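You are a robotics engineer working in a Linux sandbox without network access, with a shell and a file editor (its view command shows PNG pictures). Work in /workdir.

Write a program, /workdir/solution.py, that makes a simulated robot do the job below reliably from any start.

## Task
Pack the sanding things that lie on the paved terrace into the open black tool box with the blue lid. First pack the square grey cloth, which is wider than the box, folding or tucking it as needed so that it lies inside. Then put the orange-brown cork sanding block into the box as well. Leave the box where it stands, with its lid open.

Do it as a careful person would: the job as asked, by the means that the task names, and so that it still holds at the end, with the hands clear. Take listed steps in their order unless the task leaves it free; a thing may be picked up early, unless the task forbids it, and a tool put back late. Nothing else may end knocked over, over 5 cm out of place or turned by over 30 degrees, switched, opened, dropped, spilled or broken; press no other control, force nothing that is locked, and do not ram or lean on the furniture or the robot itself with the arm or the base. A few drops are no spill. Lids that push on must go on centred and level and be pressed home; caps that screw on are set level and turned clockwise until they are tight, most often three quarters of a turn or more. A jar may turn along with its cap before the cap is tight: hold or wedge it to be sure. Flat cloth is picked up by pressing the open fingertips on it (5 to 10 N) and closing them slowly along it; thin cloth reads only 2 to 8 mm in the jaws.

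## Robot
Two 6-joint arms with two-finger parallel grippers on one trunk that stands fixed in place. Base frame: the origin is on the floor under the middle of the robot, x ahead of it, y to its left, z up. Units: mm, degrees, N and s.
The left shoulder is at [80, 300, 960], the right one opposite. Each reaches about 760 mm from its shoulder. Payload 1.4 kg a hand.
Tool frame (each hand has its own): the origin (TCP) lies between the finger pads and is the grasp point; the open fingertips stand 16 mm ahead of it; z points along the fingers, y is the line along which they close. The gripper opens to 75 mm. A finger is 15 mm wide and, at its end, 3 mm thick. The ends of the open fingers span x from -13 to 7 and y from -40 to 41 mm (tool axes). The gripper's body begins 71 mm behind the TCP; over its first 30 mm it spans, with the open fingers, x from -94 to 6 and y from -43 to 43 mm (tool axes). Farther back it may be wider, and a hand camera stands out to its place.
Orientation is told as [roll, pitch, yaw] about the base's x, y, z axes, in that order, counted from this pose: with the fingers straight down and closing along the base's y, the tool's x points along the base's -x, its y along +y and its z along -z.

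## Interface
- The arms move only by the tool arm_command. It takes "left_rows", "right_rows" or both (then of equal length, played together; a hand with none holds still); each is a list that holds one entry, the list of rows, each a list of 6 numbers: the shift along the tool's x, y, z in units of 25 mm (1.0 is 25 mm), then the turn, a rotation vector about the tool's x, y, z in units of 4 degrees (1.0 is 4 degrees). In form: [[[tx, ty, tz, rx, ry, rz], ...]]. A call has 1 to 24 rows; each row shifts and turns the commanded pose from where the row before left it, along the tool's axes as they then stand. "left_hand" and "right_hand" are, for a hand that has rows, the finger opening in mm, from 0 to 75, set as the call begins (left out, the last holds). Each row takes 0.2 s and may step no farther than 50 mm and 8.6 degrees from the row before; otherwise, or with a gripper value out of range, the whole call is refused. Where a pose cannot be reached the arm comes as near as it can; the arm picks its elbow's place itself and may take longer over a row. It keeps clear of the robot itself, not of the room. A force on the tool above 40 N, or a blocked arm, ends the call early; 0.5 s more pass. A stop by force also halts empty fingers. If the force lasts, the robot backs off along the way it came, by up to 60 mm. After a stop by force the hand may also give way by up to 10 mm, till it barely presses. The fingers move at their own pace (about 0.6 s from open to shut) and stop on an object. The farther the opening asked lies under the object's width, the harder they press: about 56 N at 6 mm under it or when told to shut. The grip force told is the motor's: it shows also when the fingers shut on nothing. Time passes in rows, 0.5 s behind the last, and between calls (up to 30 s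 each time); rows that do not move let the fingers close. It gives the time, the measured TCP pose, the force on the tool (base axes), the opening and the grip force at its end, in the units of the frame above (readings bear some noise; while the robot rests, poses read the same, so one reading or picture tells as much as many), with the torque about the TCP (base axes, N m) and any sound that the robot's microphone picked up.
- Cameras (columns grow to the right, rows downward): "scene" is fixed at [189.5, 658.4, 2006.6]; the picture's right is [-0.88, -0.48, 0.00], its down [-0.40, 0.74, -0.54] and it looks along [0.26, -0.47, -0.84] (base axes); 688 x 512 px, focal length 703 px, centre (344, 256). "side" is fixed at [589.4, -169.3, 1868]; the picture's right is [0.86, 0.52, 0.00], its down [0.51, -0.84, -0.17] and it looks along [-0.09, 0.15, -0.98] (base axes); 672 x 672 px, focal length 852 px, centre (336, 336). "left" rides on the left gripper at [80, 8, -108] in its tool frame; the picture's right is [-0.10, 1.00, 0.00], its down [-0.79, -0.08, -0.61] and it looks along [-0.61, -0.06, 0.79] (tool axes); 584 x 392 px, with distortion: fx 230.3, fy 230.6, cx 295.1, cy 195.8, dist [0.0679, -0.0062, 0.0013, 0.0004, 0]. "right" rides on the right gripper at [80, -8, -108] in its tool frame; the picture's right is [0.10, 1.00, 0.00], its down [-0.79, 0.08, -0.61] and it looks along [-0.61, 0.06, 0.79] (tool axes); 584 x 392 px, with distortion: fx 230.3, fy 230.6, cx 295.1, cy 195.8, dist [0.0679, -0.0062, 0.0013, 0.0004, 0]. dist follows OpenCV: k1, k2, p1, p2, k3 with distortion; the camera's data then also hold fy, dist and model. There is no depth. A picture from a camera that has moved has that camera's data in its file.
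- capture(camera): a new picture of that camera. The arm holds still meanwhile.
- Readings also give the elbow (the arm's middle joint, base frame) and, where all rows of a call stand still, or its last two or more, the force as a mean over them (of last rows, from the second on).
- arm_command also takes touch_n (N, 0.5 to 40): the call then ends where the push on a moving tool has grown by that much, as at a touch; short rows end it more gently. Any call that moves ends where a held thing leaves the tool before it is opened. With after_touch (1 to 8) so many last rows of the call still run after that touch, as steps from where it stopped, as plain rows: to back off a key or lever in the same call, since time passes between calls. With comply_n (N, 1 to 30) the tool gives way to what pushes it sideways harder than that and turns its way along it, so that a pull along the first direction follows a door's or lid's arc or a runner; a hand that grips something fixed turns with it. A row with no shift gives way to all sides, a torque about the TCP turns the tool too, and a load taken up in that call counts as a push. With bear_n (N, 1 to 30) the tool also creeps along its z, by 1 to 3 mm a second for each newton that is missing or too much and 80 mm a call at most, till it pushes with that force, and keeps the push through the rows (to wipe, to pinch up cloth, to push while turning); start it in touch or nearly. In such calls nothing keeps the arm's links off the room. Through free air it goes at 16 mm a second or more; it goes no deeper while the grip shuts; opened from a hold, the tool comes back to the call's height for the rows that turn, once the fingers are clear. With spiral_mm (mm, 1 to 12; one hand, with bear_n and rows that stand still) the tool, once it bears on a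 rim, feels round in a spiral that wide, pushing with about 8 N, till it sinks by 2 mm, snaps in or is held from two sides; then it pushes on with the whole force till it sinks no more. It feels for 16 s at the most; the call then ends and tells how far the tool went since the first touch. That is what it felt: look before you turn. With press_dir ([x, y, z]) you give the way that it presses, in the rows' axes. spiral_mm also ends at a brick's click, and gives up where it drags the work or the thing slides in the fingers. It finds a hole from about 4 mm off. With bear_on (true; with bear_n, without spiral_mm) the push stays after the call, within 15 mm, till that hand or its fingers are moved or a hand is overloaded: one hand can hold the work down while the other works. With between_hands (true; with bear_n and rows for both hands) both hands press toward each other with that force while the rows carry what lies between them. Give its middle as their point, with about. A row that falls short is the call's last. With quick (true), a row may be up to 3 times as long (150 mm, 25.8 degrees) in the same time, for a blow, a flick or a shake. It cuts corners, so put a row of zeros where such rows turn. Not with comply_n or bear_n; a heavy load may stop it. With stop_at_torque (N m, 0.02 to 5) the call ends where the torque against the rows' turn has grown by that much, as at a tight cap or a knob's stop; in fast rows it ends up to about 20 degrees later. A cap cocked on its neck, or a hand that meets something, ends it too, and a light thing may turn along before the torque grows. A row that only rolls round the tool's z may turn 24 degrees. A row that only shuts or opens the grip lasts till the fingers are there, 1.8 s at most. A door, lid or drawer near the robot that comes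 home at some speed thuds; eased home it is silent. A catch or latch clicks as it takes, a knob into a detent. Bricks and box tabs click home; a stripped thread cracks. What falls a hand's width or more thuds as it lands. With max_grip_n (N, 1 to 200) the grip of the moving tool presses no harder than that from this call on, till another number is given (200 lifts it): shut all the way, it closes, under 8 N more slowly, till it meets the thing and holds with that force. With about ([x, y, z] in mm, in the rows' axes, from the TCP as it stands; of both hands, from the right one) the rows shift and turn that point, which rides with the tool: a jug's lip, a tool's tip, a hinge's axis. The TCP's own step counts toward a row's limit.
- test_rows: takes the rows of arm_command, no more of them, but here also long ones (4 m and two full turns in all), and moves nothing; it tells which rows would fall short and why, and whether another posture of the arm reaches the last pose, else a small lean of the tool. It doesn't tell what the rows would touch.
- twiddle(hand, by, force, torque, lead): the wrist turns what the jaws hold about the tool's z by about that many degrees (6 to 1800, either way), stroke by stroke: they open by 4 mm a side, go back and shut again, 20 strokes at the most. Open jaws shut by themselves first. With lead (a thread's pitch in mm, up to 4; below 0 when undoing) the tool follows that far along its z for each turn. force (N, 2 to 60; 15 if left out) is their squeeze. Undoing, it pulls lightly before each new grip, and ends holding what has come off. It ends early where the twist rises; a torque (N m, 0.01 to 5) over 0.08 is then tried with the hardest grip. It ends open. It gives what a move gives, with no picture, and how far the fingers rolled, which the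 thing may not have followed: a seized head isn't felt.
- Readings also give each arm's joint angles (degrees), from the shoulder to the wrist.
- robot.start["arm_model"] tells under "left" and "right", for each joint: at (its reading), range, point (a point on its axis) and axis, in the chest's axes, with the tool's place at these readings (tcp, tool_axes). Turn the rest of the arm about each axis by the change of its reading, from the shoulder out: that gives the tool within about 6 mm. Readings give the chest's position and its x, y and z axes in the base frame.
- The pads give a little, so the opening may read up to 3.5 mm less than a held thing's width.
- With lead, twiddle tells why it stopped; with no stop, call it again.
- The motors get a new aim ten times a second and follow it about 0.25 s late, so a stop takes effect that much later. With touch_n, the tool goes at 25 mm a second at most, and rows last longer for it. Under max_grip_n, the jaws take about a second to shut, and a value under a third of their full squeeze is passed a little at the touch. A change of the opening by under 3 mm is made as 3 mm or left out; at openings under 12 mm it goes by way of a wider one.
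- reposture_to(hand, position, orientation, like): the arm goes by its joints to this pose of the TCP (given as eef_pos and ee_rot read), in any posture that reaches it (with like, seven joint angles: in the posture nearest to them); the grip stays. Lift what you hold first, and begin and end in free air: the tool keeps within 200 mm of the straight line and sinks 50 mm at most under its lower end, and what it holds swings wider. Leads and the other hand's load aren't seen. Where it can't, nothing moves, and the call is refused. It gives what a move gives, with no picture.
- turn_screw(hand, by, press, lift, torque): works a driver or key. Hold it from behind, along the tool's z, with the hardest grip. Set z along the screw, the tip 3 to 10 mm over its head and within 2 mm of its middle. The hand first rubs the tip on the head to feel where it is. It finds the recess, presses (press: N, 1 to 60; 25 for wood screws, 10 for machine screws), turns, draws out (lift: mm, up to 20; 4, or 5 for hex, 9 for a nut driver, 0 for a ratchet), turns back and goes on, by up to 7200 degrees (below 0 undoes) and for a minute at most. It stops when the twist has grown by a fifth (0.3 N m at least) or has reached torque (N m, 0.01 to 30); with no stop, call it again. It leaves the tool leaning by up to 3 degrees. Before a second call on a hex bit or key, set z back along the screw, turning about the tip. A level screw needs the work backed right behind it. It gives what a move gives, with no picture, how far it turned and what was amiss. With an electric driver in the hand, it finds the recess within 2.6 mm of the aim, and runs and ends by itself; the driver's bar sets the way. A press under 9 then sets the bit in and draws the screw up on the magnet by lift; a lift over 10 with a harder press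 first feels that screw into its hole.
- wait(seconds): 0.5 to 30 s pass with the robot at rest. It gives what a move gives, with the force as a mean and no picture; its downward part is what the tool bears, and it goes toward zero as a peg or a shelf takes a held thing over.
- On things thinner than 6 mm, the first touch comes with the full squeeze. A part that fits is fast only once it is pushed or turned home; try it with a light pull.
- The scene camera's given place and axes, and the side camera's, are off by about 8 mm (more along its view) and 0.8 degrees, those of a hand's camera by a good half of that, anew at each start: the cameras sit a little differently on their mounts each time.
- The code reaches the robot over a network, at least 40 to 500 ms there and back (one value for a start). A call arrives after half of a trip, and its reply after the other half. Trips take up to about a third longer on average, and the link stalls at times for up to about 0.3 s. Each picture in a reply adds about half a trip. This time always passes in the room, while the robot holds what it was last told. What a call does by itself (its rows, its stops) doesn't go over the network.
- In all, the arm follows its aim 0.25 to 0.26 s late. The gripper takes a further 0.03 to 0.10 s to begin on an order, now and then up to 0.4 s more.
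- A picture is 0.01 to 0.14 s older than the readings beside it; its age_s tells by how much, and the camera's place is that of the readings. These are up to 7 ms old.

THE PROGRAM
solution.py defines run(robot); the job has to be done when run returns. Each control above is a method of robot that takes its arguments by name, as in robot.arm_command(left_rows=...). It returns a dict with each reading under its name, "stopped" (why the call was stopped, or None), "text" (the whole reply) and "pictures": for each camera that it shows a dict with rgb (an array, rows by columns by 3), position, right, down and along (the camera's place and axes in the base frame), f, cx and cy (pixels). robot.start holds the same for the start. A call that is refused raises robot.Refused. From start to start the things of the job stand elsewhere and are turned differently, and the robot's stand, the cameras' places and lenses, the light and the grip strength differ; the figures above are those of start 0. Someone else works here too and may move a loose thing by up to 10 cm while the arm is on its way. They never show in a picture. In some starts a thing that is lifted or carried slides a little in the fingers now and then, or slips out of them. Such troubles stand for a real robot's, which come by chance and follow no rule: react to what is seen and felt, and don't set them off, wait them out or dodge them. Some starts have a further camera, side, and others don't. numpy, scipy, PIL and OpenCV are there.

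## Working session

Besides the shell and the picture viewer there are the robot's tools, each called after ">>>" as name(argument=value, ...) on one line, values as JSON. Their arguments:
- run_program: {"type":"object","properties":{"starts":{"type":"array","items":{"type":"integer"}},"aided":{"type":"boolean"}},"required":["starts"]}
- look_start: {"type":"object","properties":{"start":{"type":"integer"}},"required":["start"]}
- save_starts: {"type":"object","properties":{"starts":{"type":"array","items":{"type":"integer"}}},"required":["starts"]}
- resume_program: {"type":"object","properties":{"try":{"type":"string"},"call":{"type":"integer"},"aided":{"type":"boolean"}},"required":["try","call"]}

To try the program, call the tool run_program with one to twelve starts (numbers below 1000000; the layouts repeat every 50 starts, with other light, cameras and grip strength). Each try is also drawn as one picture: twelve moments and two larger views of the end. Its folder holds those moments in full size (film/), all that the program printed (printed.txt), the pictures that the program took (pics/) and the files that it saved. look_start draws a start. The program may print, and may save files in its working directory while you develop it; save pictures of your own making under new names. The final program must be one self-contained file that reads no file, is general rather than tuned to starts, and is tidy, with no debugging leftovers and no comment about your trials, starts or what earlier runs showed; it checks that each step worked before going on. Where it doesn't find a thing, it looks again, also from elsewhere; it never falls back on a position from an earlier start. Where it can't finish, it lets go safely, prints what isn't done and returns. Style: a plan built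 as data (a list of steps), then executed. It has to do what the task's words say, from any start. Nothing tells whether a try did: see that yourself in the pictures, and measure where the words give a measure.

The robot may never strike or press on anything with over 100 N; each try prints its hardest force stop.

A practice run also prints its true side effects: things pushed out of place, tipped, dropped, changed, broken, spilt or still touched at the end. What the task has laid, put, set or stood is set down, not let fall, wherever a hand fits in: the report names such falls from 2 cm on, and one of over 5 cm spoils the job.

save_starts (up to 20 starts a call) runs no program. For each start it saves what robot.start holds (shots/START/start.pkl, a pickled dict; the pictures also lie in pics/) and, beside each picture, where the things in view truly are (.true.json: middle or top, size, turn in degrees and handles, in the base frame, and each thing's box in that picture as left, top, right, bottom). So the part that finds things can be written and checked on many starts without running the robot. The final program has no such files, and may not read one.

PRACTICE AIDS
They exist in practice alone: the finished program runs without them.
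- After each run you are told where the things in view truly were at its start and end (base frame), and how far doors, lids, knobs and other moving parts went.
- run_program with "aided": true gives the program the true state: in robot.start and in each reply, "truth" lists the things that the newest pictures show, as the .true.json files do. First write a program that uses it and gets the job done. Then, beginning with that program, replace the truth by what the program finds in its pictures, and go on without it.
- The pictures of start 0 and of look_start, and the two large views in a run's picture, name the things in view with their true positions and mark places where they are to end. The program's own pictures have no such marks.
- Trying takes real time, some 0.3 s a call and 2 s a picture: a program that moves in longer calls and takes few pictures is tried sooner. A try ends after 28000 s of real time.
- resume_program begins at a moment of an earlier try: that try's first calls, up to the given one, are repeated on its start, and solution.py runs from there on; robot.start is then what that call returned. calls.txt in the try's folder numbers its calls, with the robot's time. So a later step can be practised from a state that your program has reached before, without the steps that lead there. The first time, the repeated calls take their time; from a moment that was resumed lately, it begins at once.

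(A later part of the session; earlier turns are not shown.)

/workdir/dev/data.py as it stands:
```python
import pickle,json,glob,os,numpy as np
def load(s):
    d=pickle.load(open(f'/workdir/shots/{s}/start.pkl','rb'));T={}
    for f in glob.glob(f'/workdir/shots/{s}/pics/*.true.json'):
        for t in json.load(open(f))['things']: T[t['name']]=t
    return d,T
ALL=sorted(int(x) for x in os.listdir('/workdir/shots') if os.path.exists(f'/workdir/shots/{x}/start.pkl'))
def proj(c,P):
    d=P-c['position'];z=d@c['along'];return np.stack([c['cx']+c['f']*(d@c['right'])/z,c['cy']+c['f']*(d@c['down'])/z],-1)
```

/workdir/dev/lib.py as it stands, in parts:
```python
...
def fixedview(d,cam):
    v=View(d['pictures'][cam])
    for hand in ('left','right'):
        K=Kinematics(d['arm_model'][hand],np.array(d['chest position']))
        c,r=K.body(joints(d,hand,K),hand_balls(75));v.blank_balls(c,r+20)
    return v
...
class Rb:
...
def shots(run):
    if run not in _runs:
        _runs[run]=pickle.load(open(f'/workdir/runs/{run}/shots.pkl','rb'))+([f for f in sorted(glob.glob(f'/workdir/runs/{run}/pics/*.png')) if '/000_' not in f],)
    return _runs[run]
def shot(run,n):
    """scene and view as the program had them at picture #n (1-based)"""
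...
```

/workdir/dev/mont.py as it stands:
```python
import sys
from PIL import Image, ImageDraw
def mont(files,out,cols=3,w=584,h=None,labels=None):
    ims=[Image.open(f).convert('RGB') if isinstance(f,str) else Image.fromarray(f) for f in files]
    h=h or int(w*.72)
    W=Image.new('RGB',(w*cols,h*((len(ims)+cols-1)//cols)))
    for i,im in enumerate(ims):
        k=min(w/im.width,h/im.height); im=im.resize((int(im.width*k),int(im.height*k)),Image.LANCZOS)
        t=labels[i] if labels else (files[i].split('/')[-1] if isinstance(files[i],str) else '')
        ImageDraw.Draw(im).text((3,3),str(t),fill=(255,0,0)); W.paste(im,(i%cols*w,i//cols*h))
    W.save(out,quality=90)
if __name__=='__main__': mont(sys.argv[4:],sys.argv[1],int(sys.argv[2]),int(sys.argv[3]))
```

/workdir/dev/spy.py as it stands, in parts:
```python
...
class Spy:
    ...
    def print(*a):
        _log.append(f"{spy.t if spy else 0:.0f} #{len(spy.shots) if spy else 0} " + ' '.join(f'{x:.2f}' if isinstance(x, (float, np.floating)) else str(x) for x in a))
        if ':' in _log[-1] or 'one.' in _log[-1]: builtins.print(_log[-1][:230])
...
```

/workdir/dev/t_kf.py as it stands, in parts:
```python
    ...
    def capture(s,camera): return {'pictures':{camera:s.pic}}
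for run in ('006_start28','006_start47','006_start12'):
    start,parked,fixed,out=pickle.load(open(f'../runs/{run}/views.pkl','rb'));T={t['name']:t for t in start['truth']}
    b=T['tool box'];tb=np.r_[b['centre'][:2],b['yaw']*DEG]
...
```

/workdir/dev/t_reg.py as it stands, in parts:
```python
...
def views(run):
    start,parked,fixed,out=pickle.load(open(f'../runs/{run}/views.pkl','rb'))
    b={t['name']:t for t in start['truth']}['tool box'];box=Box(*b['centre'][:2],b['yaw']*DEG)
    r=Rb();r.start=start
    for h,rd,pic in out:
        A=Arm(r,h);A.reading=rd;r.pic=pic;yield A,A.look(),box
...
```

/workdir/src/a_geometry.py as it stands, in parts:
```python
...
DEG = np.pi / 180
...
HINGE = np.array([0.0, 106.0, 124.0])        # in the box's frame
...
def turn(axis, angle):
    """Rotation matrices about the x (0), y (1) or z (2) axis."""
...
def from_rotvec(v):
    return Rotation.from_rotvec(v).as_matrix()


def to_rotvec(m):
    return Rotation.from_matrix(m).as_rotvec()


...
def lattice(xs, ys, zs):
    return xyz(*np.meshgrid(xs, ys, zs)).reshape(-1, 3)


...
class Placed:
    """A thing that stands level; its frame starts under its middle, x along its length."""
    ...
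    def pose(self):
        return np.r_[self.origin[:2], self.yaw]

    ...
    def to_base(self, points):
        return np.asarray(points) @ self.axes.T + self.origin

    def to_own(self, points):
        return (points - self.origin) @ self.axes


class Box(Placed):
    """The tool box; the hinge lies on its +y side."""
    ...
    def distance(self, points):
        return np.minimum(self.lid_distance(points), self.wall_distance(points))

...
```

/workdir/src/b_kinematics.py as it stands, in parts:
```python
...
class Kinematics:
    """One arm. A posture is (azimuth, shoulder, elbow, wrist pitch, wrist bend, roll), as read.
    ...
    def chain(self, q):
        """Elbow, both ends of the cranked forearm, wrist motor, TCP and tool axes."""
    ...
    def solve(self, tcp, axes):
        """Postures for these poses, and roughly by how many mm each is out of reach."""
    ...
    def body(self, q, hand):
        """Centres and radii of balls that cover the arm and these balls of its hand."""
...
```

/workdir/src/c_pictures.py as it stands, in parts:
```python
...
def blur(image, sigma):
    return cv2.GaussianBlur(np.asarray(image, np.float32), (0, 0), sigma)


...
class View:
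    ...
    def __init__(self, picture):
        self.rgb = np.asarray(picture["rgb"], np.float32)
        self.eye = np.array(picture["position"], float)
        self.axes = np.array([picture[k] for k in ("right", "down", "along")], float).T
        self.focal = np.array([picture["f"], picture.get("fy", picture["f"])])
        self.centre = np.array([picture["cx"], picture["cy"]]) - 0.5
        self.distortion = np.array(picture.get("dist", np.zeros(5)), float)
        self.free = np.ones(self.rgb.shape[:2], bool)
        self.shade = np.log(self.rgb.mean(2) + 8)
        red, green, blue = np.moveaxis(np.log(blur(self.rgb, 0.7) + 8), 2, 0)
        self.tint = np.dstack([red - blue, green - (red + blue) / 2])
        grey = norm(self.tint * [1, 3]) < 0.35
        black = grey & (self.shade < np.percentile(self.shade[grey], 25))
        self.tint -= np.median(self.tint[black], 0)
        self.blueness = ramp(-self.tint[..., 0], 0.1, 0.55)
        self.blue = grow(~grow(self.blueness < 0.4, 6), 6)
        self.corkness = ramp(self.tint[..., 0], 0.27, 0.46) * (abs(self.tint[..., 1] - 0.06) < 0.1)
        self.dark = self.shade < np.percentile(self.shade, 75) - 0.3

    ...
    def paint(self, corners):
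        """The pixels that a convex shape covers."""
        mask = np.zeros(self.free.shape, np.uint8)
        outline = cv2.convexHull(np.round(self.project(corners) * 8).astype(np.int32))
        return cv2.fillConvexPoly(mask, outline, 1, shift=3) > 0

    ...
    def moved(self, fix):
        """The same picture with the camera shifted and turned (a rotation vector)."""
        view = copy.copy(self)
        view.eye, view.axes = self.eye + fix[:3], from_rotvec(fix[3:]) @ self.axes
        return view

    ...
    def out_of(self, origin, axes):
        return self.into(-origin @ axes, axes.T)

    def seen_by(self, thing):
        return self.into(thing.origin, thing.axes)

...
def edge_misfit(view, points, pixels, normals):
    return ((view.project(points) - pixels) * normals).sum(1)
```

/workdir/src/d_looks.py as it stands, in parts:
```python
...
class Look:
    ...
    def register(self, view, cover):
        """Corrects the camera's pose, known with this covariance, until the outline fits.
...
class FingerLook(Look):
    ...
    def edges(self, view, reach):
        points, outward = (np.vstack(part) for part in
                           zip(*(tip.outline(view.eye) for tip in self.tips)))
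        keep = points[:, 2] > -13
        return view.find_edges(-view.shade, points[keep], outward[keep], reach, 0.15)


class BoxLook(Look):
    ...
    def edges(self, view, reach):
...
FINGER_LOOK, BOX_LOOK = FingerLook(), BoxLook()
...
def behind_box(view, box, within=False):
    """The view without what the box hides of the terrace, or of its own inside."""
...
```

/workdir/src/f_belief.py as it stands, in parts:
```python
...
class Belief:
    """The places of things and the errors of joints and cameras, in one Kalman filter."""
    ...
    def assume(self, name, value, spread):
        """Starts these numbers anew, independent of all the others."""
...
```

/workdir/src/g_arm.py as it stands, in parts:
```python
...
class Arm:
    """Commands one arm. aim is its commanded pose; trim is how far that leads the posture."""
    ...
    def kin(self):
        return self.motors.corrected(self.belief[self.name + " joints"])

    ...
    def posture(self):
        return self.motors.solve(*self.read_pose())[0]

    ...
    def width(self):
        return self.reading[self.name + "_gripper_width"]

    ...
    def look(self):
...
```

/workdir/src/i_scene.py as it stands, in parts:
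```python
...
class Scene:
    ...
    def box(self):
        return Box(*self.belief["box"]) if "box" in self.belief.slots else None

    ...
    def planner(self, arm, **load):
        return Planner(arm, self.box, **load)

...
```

View /workdir/pics/a.jpg

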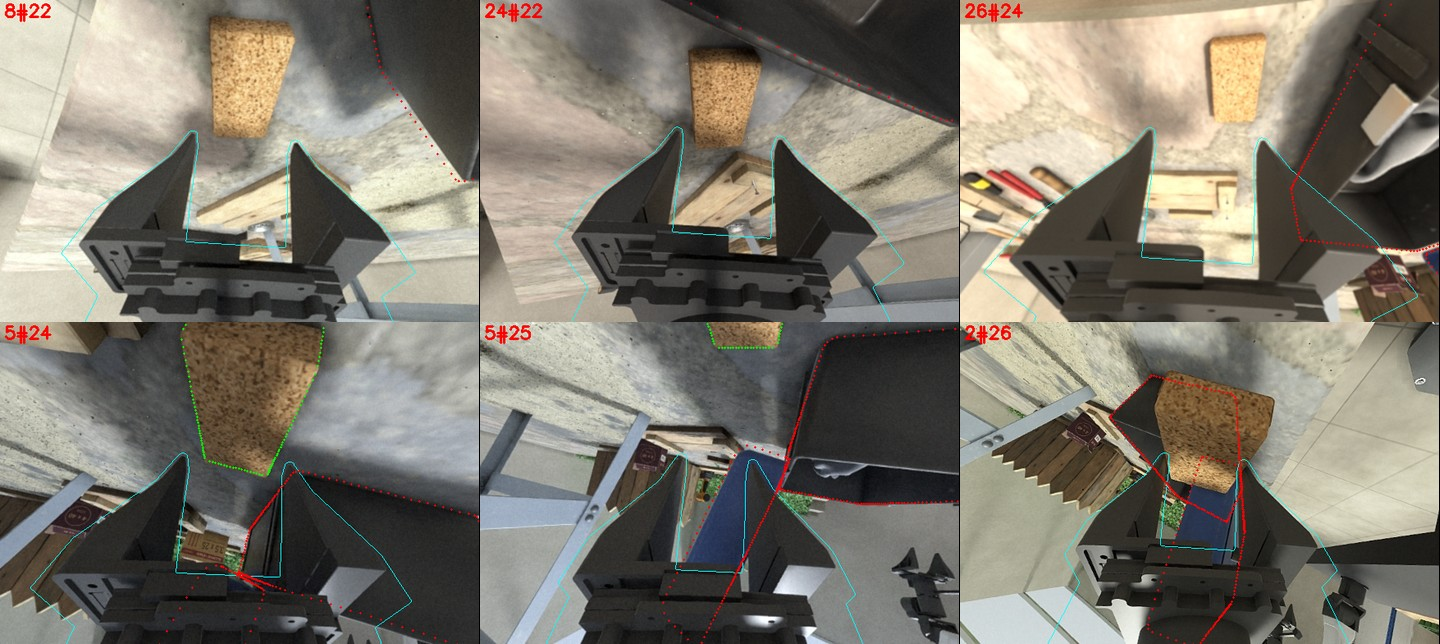

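```bash
cd /workdir/dev; cat > t_col.py <<'E'
from lib import *
np.set_printoptions(precision=2)
px=[];wd=[]
for run in sorted(glob.glob('../runs/00[78]_*')):
    run=run.split('/')[-1];st,S,F=shots(run);T={t['name']:t for t in st['truth']}
    for n,s in enumerate(S):
        if s[0]=='left' or 'block' not in s[1] or 'lower' in s[1] or s[4][1]['right_gripper_width']<70: continue
        sc,v=shot(run,n+1);tb=sc.truth['tool box'];k=sc.truth['sanding block'];TB=Box(*tb[:2],tb[3]*DEG);v=v.seen_by(sc.box).out_of(TB.origin,TB.axes)
        if sc.arm and sc.arm.box_views<2: continue
        v=behind_box(v,TB);m=v.paint(Placed(*k[:2],k[3]*DEG).to_base(lattice([-40,40],[-18,18],[30])))&v.free
        b=blur(v.rgb,.7);f=np.dstack([b[...,1],v.tint,abs(v.shade-blur(v.shade,2))]);px.append(f[m][::max(1,m.sum()//300)])
        m=v.paint(np.array(T['rag']['centre'])*[1,1,0]+[160,-905,0]+lattice([-25,100],[-80,100],[818]))&v.free;wd.append(f[m][::max(1,m.sum()//300)])
for P in (np.vstack(px),np.vstack(wd)):
  for lo in range(20,250,25):
    m=(P[:,0]>=lo)&(P[:,0]<lo+25)
    if m.sum()>30: print(lo,m.sum(),np.percentile(P[m,1],[3,50,97]),np.percentile(P[m,2],[3,50,97]),np.median(P[m,3]).round(3))
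  print()
E
python t_col.py; cat > t_fric.py <<'E'
from lib import *
np.set_printoptions(precision=2)
for run in sorted(glob.glob('../runs/008_*'))[:4]:
    M=pickle.load(open(run+'/moves.pkl','rb'))
    for h in ('left','right'):
        E=[];D=[]
        for n,st,qs,q0,q1 in M:
            if n!=h or len(qs)<4: continue
            d=qs[-1]-qs[-4];E.append((qs[-1]-q1)/DEG);D.append(np.sign(d)*(abs(d)>1.5*DEG))
        E,D=np.array(E),np.array(D);up=np.array([np.median(E[D[:,j]>0,j]) for j in range(6)]);dn=np.array([np.median(E[D[:,j]<0,j]) for j in range(6)])
        print(run[-7:],h[0],'band',(up-dn)/2,'mean',(up+dn)/2,'sd',np.array([np.std((E[:,j]-np.where(D[:,j]>0,up[j],dn[j]))[D[:,j]!=0]) for j in range(6)]))
M=pickle.load(open('../runs/008_start5/moves.pkl','rb'))
for n,st,qs,q0,q1 in M:
    if st=='grip the block': print(len(qs),qs[-1]/DEG,(qs[-1]-q1)/DEG)
sc,v=shot('008_start5',24);P=sc.planner(sc.arm);q=[m for m in M if m[1]=='grip the block'][-3][4];c,r=P.kin.body(q,P.hand);d=sc.box.distance(c)-r;i=d.argmin();print(d.min(),P.hand[i-16],sc.box.to_own(c[i]))
E
python t_fric.py
```

```text
70 61 [0.37 0.58 0.71] [0.   0.05 0.08] 0.14
95 148 [0.3  0.58 0.75] [0.02 0.06 0.09] 0.137
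120 405 [0.49 0.62 0.74] [0.05 0.07 0.1 ] 0.191
145 1798 [0.49 0.58 0.66] [0.05 0.07 0.09] 0.094
170 3859 [0.45 0.53 0.6 ] [0.05 0.07 0.09] 0.075
195 2180 [0.35 0.45 0.54] [0.06 0.07 0.1 ] 0.078
220 382 [0.27 0.35 0.42] [0.08 0.1  0.14] 0.068
245 43 [0.21 0.28 0.32] [0.12 0.14 0.15] 0.063

120 68 [0.26 0.33 0.45] [0.03 0.04 0.06] 0.223
145 157 [0.23 0.28 0.38] [0.03 0.03 0.05] 0.05
170 824 [0.22 0.27 0.35] [0.03 0.04 0.05] 0.021
195 1397 [0.23 0.28 0.34] [0.03 0.04 0.05] 0.018
220 1970 [-0.12  0.24  0.3 ] [-0.01  0.05  0.07] 0.011
245 208 [0.1  0.15 0.24] [0.05 0.06 0.08] 0.01

_start1 l band [0.23 0.59 0.59 0.45 0.35 0.32] mean [ 0.19 -0.06  0.08  0.07  0.06 -0.1 ] sd [0.19 0.42 0.77 0.37 0.14 0.23]
_start1 r band [0.2  0.57 0.24 0.16 0.41 0.39] mean [-0.08 -0.05  0.19 -0.17  0.02  0.13] sd [0.26 0.43 0.59 0.45 0.02 0.19]
start17 l band [0.18 0.63 0.3  0.36 0.45 0.25] mean [ 0.    0.04  0.14 -0.21 -0.17 -0.08] sd [0.15 0.39 0.3  0.33 0.11 0.38]
start17 r band [0.27 0.68 0.03 0.25 0.5  0.24] mean [ 0.12  0.19 -0.18 -0.14 -0.17 -0.13] sd [0.1  0.38 0.41 0.27 0.08 0.11]
_start2 l band [ 0.23  0.27  0.28 -0.03  0.35  0.43] mean [ 0.17  0.19 -0.32  0.43 -0.12 -0.08] sd [0.14 0.64 0.95 0.57 0.19 0.25]
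_start2 r band [0.22 0.64 0.46 0.42 0.37 0.38] mean [-0.04 -0.09 -0.12 -0.17  0.21  0.15] sd [0.15 0.24 0.42 0.37 0.09 0.14]
start24 l band [0.22 0.35 0.3  0.11 0.4  0.24] mean [ 0.05 -0.09  0.21 -0.11 -0.02 -0.03] sd [0.12 0.32 0.39 0.34 0.19 0.18]
start24 r band [0.15 0.54 0.36 0.35 0.4  0.34] mean [-0.01 -0.04 -0.07 -0.05 -0.05 -0.05] sd [0.07 0.04 0.28 0.2  0.1  0.12]
5 [-5.03 64.62 34.52 68.61 25.32 86.64] [ 0.23 -0.55 -0.46  0.17 -0.53 -0.48]
3 [-4.84 64.18 34.16 68.74 24.9  86.25] [ 0.15 -0.58 -0.54  0.36 -0.43 -0.22]
3 [-4.87 64.07 34.02 68.92 24.89 86.38] [ 0.13 -0.82 -0.05  0.15 -0.44 -0.05]
3 [-4.74 64.31 33.47 69.14 24.85 86.29] [ 0.23 -0.18 -1.03  0.59 -0.48 -0.12]
6 [-4.21 66.97 35.33 64.35 24.73 85.7 ] [ 0.29  1.71  0.25 -1.45 -0.27 -0.38]
3 [-4.1  68.77 35.93 62.94 24.86 85.61] [ 0.72  3.01  0.88 -2.67 -1.96 -0.39]
3 [-3.74 69.51 36.55 62.03 23.53 85.58] [ 1.06  3.54  1.74 -3.71 -3.29 -0.43]
3 [-3.4  69.51 37.37 62.03 23.16 85.54] [ 1.45  3.99  1.46 -2.97 -4.03  0.16]
5 [-3.4  69.51 37.37 62.03 23.16 85.54] [ 1.46  3.84  0.85 -3.72 -4.38 -0.23]
16 [-11.1   55.83  31.54  68.74  42.31  67.48] [-0.29 -0.46 -0.56  0.44  0.53  0.04]
1.7977676391601562 [-88.  -48.5 -62.   15. ] [208.42 187.33 156.08]
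```

```bash
cd /workdir/dev; cat > t_gather.py <<'E'
from lib import *
D={}
def add(key,A,v,box_b,tb,lag):
    w=v.seen_by(box_b)
    f=BOX_LOOK.register(w,np.diag(np.repeat([8,1.1*DEG],3)**2))
    if not f: return
    w=w.moved(f[0]);e=BOX_LOOK.edges(w,3);m=edge_misfit(w,*e);k=abs(m)<2.5;e=[x[k] for x in e]
    if k.sum()<70: return
    w=copy.copy(w)
    for a in ('rgb','free','shade','tint','blueness','blue','dark','corkness'): delattr(w,a)
    n=A.name;i=A.belief.slots[n]
    D.setdefault(key,[]).append(dict(w=w,e=e,q=A.posture(),K=A.motors,eye=A.sight.eye,axes=A.sight.axes,mount=A.belief[n],mc=A.belief.cover[np.ix_(i,i)],tb=tb,lag=lag))
for run in sorted(glob.glob('../runs/*/shots.pkl')):
    run=run.split('/')[-2];st,S,F=shots(run)
    if 'truth' not in st or not os.path.exists(f'../runs/{run}/moves.pkl'): continue
    M=pickle.load(open(f'../runs/{run}/moves.pkl','rb'));t0=S[0][5]['tool box']
    for n,s in enumerate(S):
        if s[0] in('left','right') and (s[5]['tool box']==t0).all():
            sc,v=shot(run,n+1);A=sc.arm
            if A.width()<70: continue
            m=min((m for m in M if m[0]==A.name),key=lambda m:abs(m[4]-A.posture()).max())
            add((run,A.name),A,v,sc.box,t0,m[2][-1]-m[4])
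for run in ('006_start28','006_start47','006_start12'):
    start,parked,fixed,out=pickle.load(open(f'../runs/{run}/views.pkl','rb'));b={t['name']:t for t in start['truth']}['tool box']
    import lib;lib.print=lambda *a:0
    r=Rb();r.start=start;Bf=Belief();arms={h:Arm(r,h,Bf) for h in ('left','right')};Bf.assume('box',np.r_[b['centre'][:2],b['yaw']*DEG],[9,9,.02])
    for h,rd,p in out:
        A=arms[h];A.reading=rd;r.pic=p;add((run,h),A,A.look(),Box(*Bf['box']),np.r_[b['centre'],b['yaw']],np.zeros(6))
pickle.dump({k:[{a:(b.__dict__ if a in 'wK' else b) for a,b in d.items()} for d in v] for k,v in D.items()},open('/tmp/cal.pkl','wb'));print([len(v) for v in D.values()])
E
python t_gather.py
cat > t_ard.py <<'E'
from lib import *
np.set_printoptions(precision=2)
D=pickle.load(open('/tmp/cal.pkl','rb'))
def obj(c,d): o=c.__new__(c);o.__dict__.update(d);return o
def torques(K,q):
    def pot(q):
        a,b,c,m,t,R=K.chain(q);return (.45*a[2]+.5*(a[2]+c[2])/2+.4*c[2]+.4*m[2]+.7*(t+R@[-40,0,-100])[2]+.08*(t+R@[80,0,-115])[2])
    return -np.array([pot(q+e*1e-4)-pot(q) for e in np.eye(6)])/1e-4*9.81e-3
G=[]
for key,L in D.items():
    A=[];y=[];C=[]
    for d in L:
        w=obj(View,d['w']);K=obj(Kinematics,d['K']);K.error=np.zeros_like(Kinematics(load(0)[0]['arm_model']['left'],np.zeros(3)).error) if not G and not A else E0;E0=K.error;q=d['q'];B=Box(*d['tb'][:2],d['tb'][3]*DEG)
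        m=edge_misfit(w,*d['e']);J=np.array([edge_misfit(w.moved(e*1e-4),*d['e'])-m for e in np.eye(6)])/1e-4;ww=1/(9+9*m**2);W=(J*ww)@J.T+np.diag(np.repeat([1/30,1/.1],3)**2);w=w.moved(-np.linalg.solve(W,(J*ww)@m))
        def pred(dq=0,mt=np.zeros(6),base=np.zeros(6),ln=np.zeros(3)):
            k=copy.copy(K);k.upper+=ln[0];k.fore+=ln[1];k.neck+=ln[2];p,R=k.pose(q+dq);mt=mt+d['mount'];e=p+R@(d['eye']+mt[:3]);ax=R@from_rotvec(mt[3:])@d['axes'];T=from_rotvec(base[3:]);e=K.base+base[:3]+T@(e-K.base)
            return np.r_[B.to_own(e)-w.eye,to_rotvec(B.axes.T@T@ax@w.axes.T)]
        r=pred();jac=lambda k,n:np.array([pred(**{k:e*1e-4})-r for e in np.eye(n)]).T/1e-4;Jq=jac('dq',6)*DEG;t=torques(K,q);sc=[1,1,1,DEG,DEG,DEG]
        F=dict(off=Jq,gain=Jq*(q-np.array([0,27,93,60,0,0])*DEG),torque=Jq*t,sign=Jq*np.tanh(t/.03),lag=Jq*np.tanh(d['lag']/.004),mount=jac('mt',6)*sc,base=jac('base',6)*sc,link=jac('ln',3))
        A.append(np.hstack(list(F.values())));y.append(-r);C.append((np.linalg.inv(W),Jq))
    G.append((np.vstack(A),np.concatenate(y),C))
from scipy.linalg import block_diag
n=G[0][0].shape[1];mu=np.zeros(n);var=np.ones(n);jv=np.ones(6)*.1;k=1
for it in range(150):
    Si=[np.linalg.inv(A*var@A.T+block_diag(*[k*c+J*jv@J.T for c,J in C])) for A,y,C in G]
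    H=sum(A.T@S@A for (A,y,C),S in zip(G,Si))+np.eye(n)*.3;mu=np.linalg.solve(H,sum(A.T@S@y for (A,y,C),S in zip(G,Si)))
    a=b=ja=jb=ka=kb=1e-12
    for (A,y,C),S in zip(G,Si):
        u=S@(y-A@mu);a=a+(A.T@u)**2;b=b+np.einsum('ij,ij->j',A,S@A)
        for i,(c,J) in enumerate(C):
            s=slice(6*i,6*i+6);ja=ja+(J.T@u[s])**2;jb=jb+np.diag(J.T@S[s,s]@J);ka+=u[s]@c@u[s];kb+=np.trace(S[s,s]@c)
    var*=np.sqrt(a/b);jv*=np.sqrt(ja/jb);k*=np.sqrt(ka/kb)
i=0
for name,f in F.items():
    s=slice(i,i+f.shape[1]);i=s.stop;print(name,'mean',mu[s],'+-',np.sqrt(np.diag(np.linalg.inv(H)))[s],'sd',np.sqrt(var[s]))
print('jitter',np.sqrt(jv),'k',k,'t',t)
E
python t_ard.py
```

```text
[3, 3, 3, 3, 4, 3, 3, 2, 3, 2, 3, 3, 5, 4, 3, 3, 4, 2, 3, 2, 10, 10, 4, 5, 10, 10]
off mean [-0.04  0.52  0.39 -1.25  0.2   0.15] +- [1.29 1.34 1.33 1.13 0.3  0.72] sd [0.41 0.24 0.   1.52 1.56 2.05]
gain mean [ 0.01  0.94  0.43  0.57 -0.07  0.02] +- [0.07 0.55 0.15 0.14 0.12 0.04] sd [0.   0.26 0.   0.   0.07 0.01]
torque mean [ 0.   -0.04  0.01  0.86  0.26  0.44] +- [1.83 0.09 0.1  0.15 0.29 0.92] sd [1.   0.   0.   0.2  0.   0.34]
sign mean [ 0.    0.52  0.39  0.81  0.04 -0.01] +- [1.83 1.34 1.33 1.12 0.04 0.08] sd [1.   0.24 0.   1.66 0.   0.  ]
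lag mean [-0.11 -0.08 -0.03 -0.02  0.02 -0.03] +- [0.04 0.03 0.05 0.04 0.04 0.04] sd [0.   0.06 0.08 0.09 0.   0.  ]
mount mean [ 0.94  0.42 -1.84 -0.    0.03  0.18] +- [0.31 1.35 0.56 0.03 0.05 0.63] sd [0.64 0.37 0.51 0.04 0.14 0.07]
base mean [ 0.54  0.01 -1.05  0.01 -0.59 -0.04] +- [1.28 0.76 1.   0.07 0.09 1.29] sd [8.22 3.51 0.5  0.23 0.09 0.41]
link mean [ 0.5  -0.37 -1.83] +- [0.68 0.73 0.85] sd [0.   0.87 0.  ]
jitter [0.1  0.05 0.   0.05 0.   0.  ] k 0.48353981197309565 t [-0.    3.35  5.64  1.24  0.14 -0.09]
```

```bash
cd /workdir/dev; python - <<'E'
s=open('t_ard.py').read()
i=s.index("        F=dict(");j=s.index("\n",i)
s=s[:i]+"""        lv=np.sin(np.cumsum(q[1:4]))*[.5,.5,.4]@[[1.3, 0, 0], [0.9, 2, 0], [0.4, 1, 2.5]]
        F=dict(off=Jq,sag=Jq[:,1:4]*lv,mount=jac('mt',6)*sc,base=jac('base',6)[:,:3])"""+s[j:]
s+="""
for key,(A,y,C),S in zip(D,G,Si):
    x=mu+var*(A.T@S@(y-A@mu));print(key[0][-7:],key[1][0],x[:6].round(1),x[-3:].round(1))
"""
open('t_ard2.py','w').write(s)
E
python t_ard2.py
```

```text
off mean [-0.09 -0.82  1.19  0.23  0.18 -0.1 ] +- [0.13 0.18 0.4  0.46 0.3  0.71] sd [0.6  0.34 0.08 2.24 1.52 2.06]
sag mean [ 0.97 -0.59  0.89] +- [0.15 0.31 0.14] sd [0.14 0.21 0.02]
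mount mean [ 0.02 -0.01 -2.16  0.01  0.04 -0.08] +- [0.26 1.32 0.52 0.04 0.04 0.61] sd [0.   0.03 0.89 0.08 0.11 0.  ]
base mean [ 0.57  0.1  -0.55] +- [1.25 0.69 0.6 ] sd [8.26 3.01 0.02]
jitter [0.11 0.15 0.   0.16 0.02 0.06] k 0.5307116459880273 t [-0.    3.35  5.64  1.24  0.14 -0.09]
_start1 l [ 0.4 -0.9  1.2  0.4 -0.3 -1.1] [ 2.6 -0.8 -0.6]
_start1 r [ 0.3 -1.   1.2 -0.5 -0.8  0.9] [-1.5 -1.3 -0.6]
start17 l [ 1.6 -0.7  1.2  3.5 -4.3  2.8] [11.2  4.5 -0.6]
start17 r [-0.2 -1.2  1.2 -1.8 -0.3 -2.8] [-9.  -1.6 -0.6]
_start2 l [-0.2 -0.9  1.2  0.5  1.6  1.7] [ 2.5 -1.  -0.6]
_start2 r [-0.4 -0.3  1.2  3.9  1.1  0.3] [13.1 -1.2 -0.6]
start24 l [-0.1 -0.5  1.2  0.7  1.1 -2. ] [ 2.1 -2.3 -0.6]
start24 r [-0.2 -1.3  1.2 -2.7  0.9 -0.2] [-9.3 -2.5 -0.6]
start26 l [-0.  -0.9  1.2 -0.4 -0.1 -1.5] [ 0.6 -1.  -0.6]
start26 r [-0.2 -0.5  1.2  4.9  0.3 -3.3] [15.9 -4.2 -0.6]
start29 l [ 0.9 -0.7  1.2  0.3 -1.4 -1.1] [ 2.9 -0.1 -0.6]
start29 r [-0.1 -0.4  1.2  2.9 -0.8 -1.7] [11.2 -1.7 -0.6]
_start3 l [-0.5 -1.4  1.2 -5.1  2.9  5. ] [-16.7  -0.6  -0.6]
_start3 r [-0.2 -0.8  1.2  0.2 -0.3  0.6] [-1.8  1.6 -0.6]
start42 l [-0.2 -1.1  1.2 -0.8  0.  -0.6] [ 1.2  3.8 -0.6]
start42 r [-1.1 -0.7  1.2 -0.9  2.3  2.3] [-8.   2.6 -0.6]
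_start5 l [-0.1 -0.7  1.2  2.3  0.  -2.8] [ 9.  -0.1 -0.6]
_start5 r [-0.5 -1.   1.2 -0.6  2.   0.3] [-3.4 -3.1 -0.6]
_start8 l [-0.2 -0.8  1.2  1.6  1.9  2.8] [ 7.3 -0.4 -0.6]
_start8 r [-0.9 -0.6  1.2  2.1  2.3  1.7] [ 7.1 -2.1 -0.6]
start28 l [-0.2 -1.   1.2 -3.9 -0.1  0.5] [-13.9   2.8  -0.6]
start28 r [-0.6 -0.8  1.2 -0.8  0.2  2. ] [-6.4  4.5 -0.6]
start47 l [ 0.  -1.   1.2 -0.1 -0.7 -1.6] [ 2.1  3.8 -0.6]
start47 r [-0.5 -1.1  1.2 -0.8  0.3 -1.2] [-3.1  1.9 -0.6]
start12 l [ 0.6 -0.4  1.2  0.9 -2.1 -3.2] [ 4.1  3.4 -0.6]
start12 r [ 0.5 -0.7  1.2  0.7 -0.9 -0.6] [ 6.9 -2.2 -0.6]
```

```bash
cd /workdir/dev; python - <<'E'
s=open('t_ard2.py').read()
s=s.replace("        F=dict(off=Jq,sag=Jq[:,1:4]*lv,","""        Jb=jac('base',6)[:,:3];q0=np.array([0,27,93,60,0,0])*DEG if sys.argv[1]=='ref' else q;J0=np.array([K.pose(q0+e*1e-4)[0]-K.pose(q0)[0] for e in np.eye(6)]).T/1e-4*DEG
        F=dict(off=Jq-float(sys.argv[2])*Jb@J0,sag=Jq[:,1:4]*lv,""")
s=s[:s.index("for key,(A,y,C),S in zip(D")]+"print(sys.argv[1:],'nll',sum((y-A@mu)@S@(y-A@mu)-np.linalg.slogdet(S)[1] for (A,y,C),S in zip(G,Si))/2)"
open('t_ard3.py','w').write(s)
E
for a in "ref 0" "ref 0.6" "ref 0.8" "own 0.8"; do python t_ard3.py $a | tail -1; done; python t_ard3.py ref 1;  python t_ard3.py ref 0.8
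```

```text
['ref', '0'] nll -843.8783391314846
['ref', '0.6'] nll -887.9665126035496
['ref', '0.8'] nll -903.648258186566
['own', '0.8'] nll -699.5976117114207
off mean [ 0.04 -0.93  0.84  0.46  0.11 -0.23] +- [0.11 0.16 0.3  0.47 0.29 0.7 ] sd [0.5  0.22 0.   2.34 1.49 2.09]
sag mean [ 0.99 -0.32  0.71] +- [0.13 0.22 0.13] sd [0.  0.3 0. ]
mount mean [ 0.1  -0.19 -3.62 -0.02  0.05 -0.12] +- [0.24 1.27 0.42 0.04 0.04 0.59] sd [0.   0.47 1.03 0.05 0.13 0.  ]
base mean [-2.61  0.41  0.49] +- [1.17 0.53 0.94] sd [1.69 0.97 0.03]
jitter [0.11 0.15 0.01 0.16 0.   0.06] k 0.5520597862624376 t [-0.    3.35  5.64  1.24  0.14 -0.09]
['ref', '1'] nll -904.8798419515127
off mean [ 0.03 -0.96  0.92  0.39  0.12 -0.19] +- [0.11 0.18 0.32 0.47 0.29 0.7 ] sd [0.51 0.33 0.   2.34 1.49 2.07]
sag mean [ 1.   -0.32  0.73] +- [0.14 0.24 0.13] sd [0.   0.25 0.  ]
mount mean [ 0.05 -0.16 -3.18 -0.02  0.05 -0.1 ] +- [0.24 1.28 0.42 0.04 0.04 0.6 ] sd [0.   0.38 0.41 0.07 0.13 0.  ]
base mean [-1.97  0.21  0.26] +- [1.06 0.5  0.86] sd [1.64 1.41 0.01]
jitter [0.11 0.16 0.   0.15 0.   0.07] k 0.5353107260541147 t [-0.    3.35  5.64  1.24  0.14 -0.09]
['ref', '0.8'] nll -903.648258186566
```

```bash
cd /workdir/dev; cat > t_shape.py <<'E'
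from lib import *
np.set_printoptions(precision=2)
D=pickle.load(open('/tmp/cal.pkl','rb'))
def obj(c,d): o=c.__new__(c);o.__dict__.update(d);return o
names='tubx_top tubx_bot front_top front_bot back tubz lidx lid_y lid_z lid_ang lid_w lid_d'.split()
def warp(P,s):
    P=P.copy();tub=P[:,2]<=120.01;tub&=abs(P[:,1])<102.1;h=P[:,2]/120;T=P.copy()
    T[:,0]+=P[:,0]/200*(s[0]*h+s[1]*(1-h));T[:,1]+=np.where(P[:,1]<0,s[2]*h+s[3]*(1-h),s[4])*P[:,1]/100;T[:,2]+=s[5]*h
    L=(P-HINGE)@Box.LID_TURN;L*=1+np.array([s[6]/200,s[10]/210,s[11]/57]);L=L@(turn(0,-s[9]*DEG)@Box.LID_TURN).T+HINGE+[0,s[7],s[8]]
    return np.where(tub[:,None],T,L)
H=np.diag(1/np.array([.3,3,2,3,2,2,3,3,3,.3,3,3])**2);g=np.zeros(12);tot=[]
for L in D.values():
    for d in L:
        w=obj(View,d['w']);P,px,n=d['e'];m=edge_misfit(w,P,px,n);ww=1/np.sqrt(4+4*m**2);tot+=list(m)
        J=np.array([edge_misfit(w.moved(e*1e-4),P,px,n)-m for e in np.eye(6)]).T*ww[:,None]
        S=np.array([edge_misfit(w,warp(P,e*.01),px,n)-m for e in np.eye(12)]).T*100*ww[:,None];S-=J@np.linalg.lstsq(J,S,rcond=None)[0];H+=S.T@S;g+=S.T@(m*ww)
for a,b,c in zip(names,-np.linalg.solve(H,g),np.sqrt(np.diag(np.linalg.inv(H)))): print(a,b.round(1),c.round(1),end=' | ')
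print(np.std(tot))
E
python t_shape.py
```

```text
tubx_top -0.0 0.3 | tubx_bot -0.4 0.6 | front_top 0.5 1.2 | front_bot 0.2 1.3 | back 0.8 1.1 | tubz -0.1 1.7 | lidx 0.2 0.3 | lid_y 0.8 1.2 | lid_z -0.2 1.7 | lid_ang 0.2 0.1 | lid_w 0.1 0.4 | lid_d 0.1 0.2 | 0.7569899701549032
```

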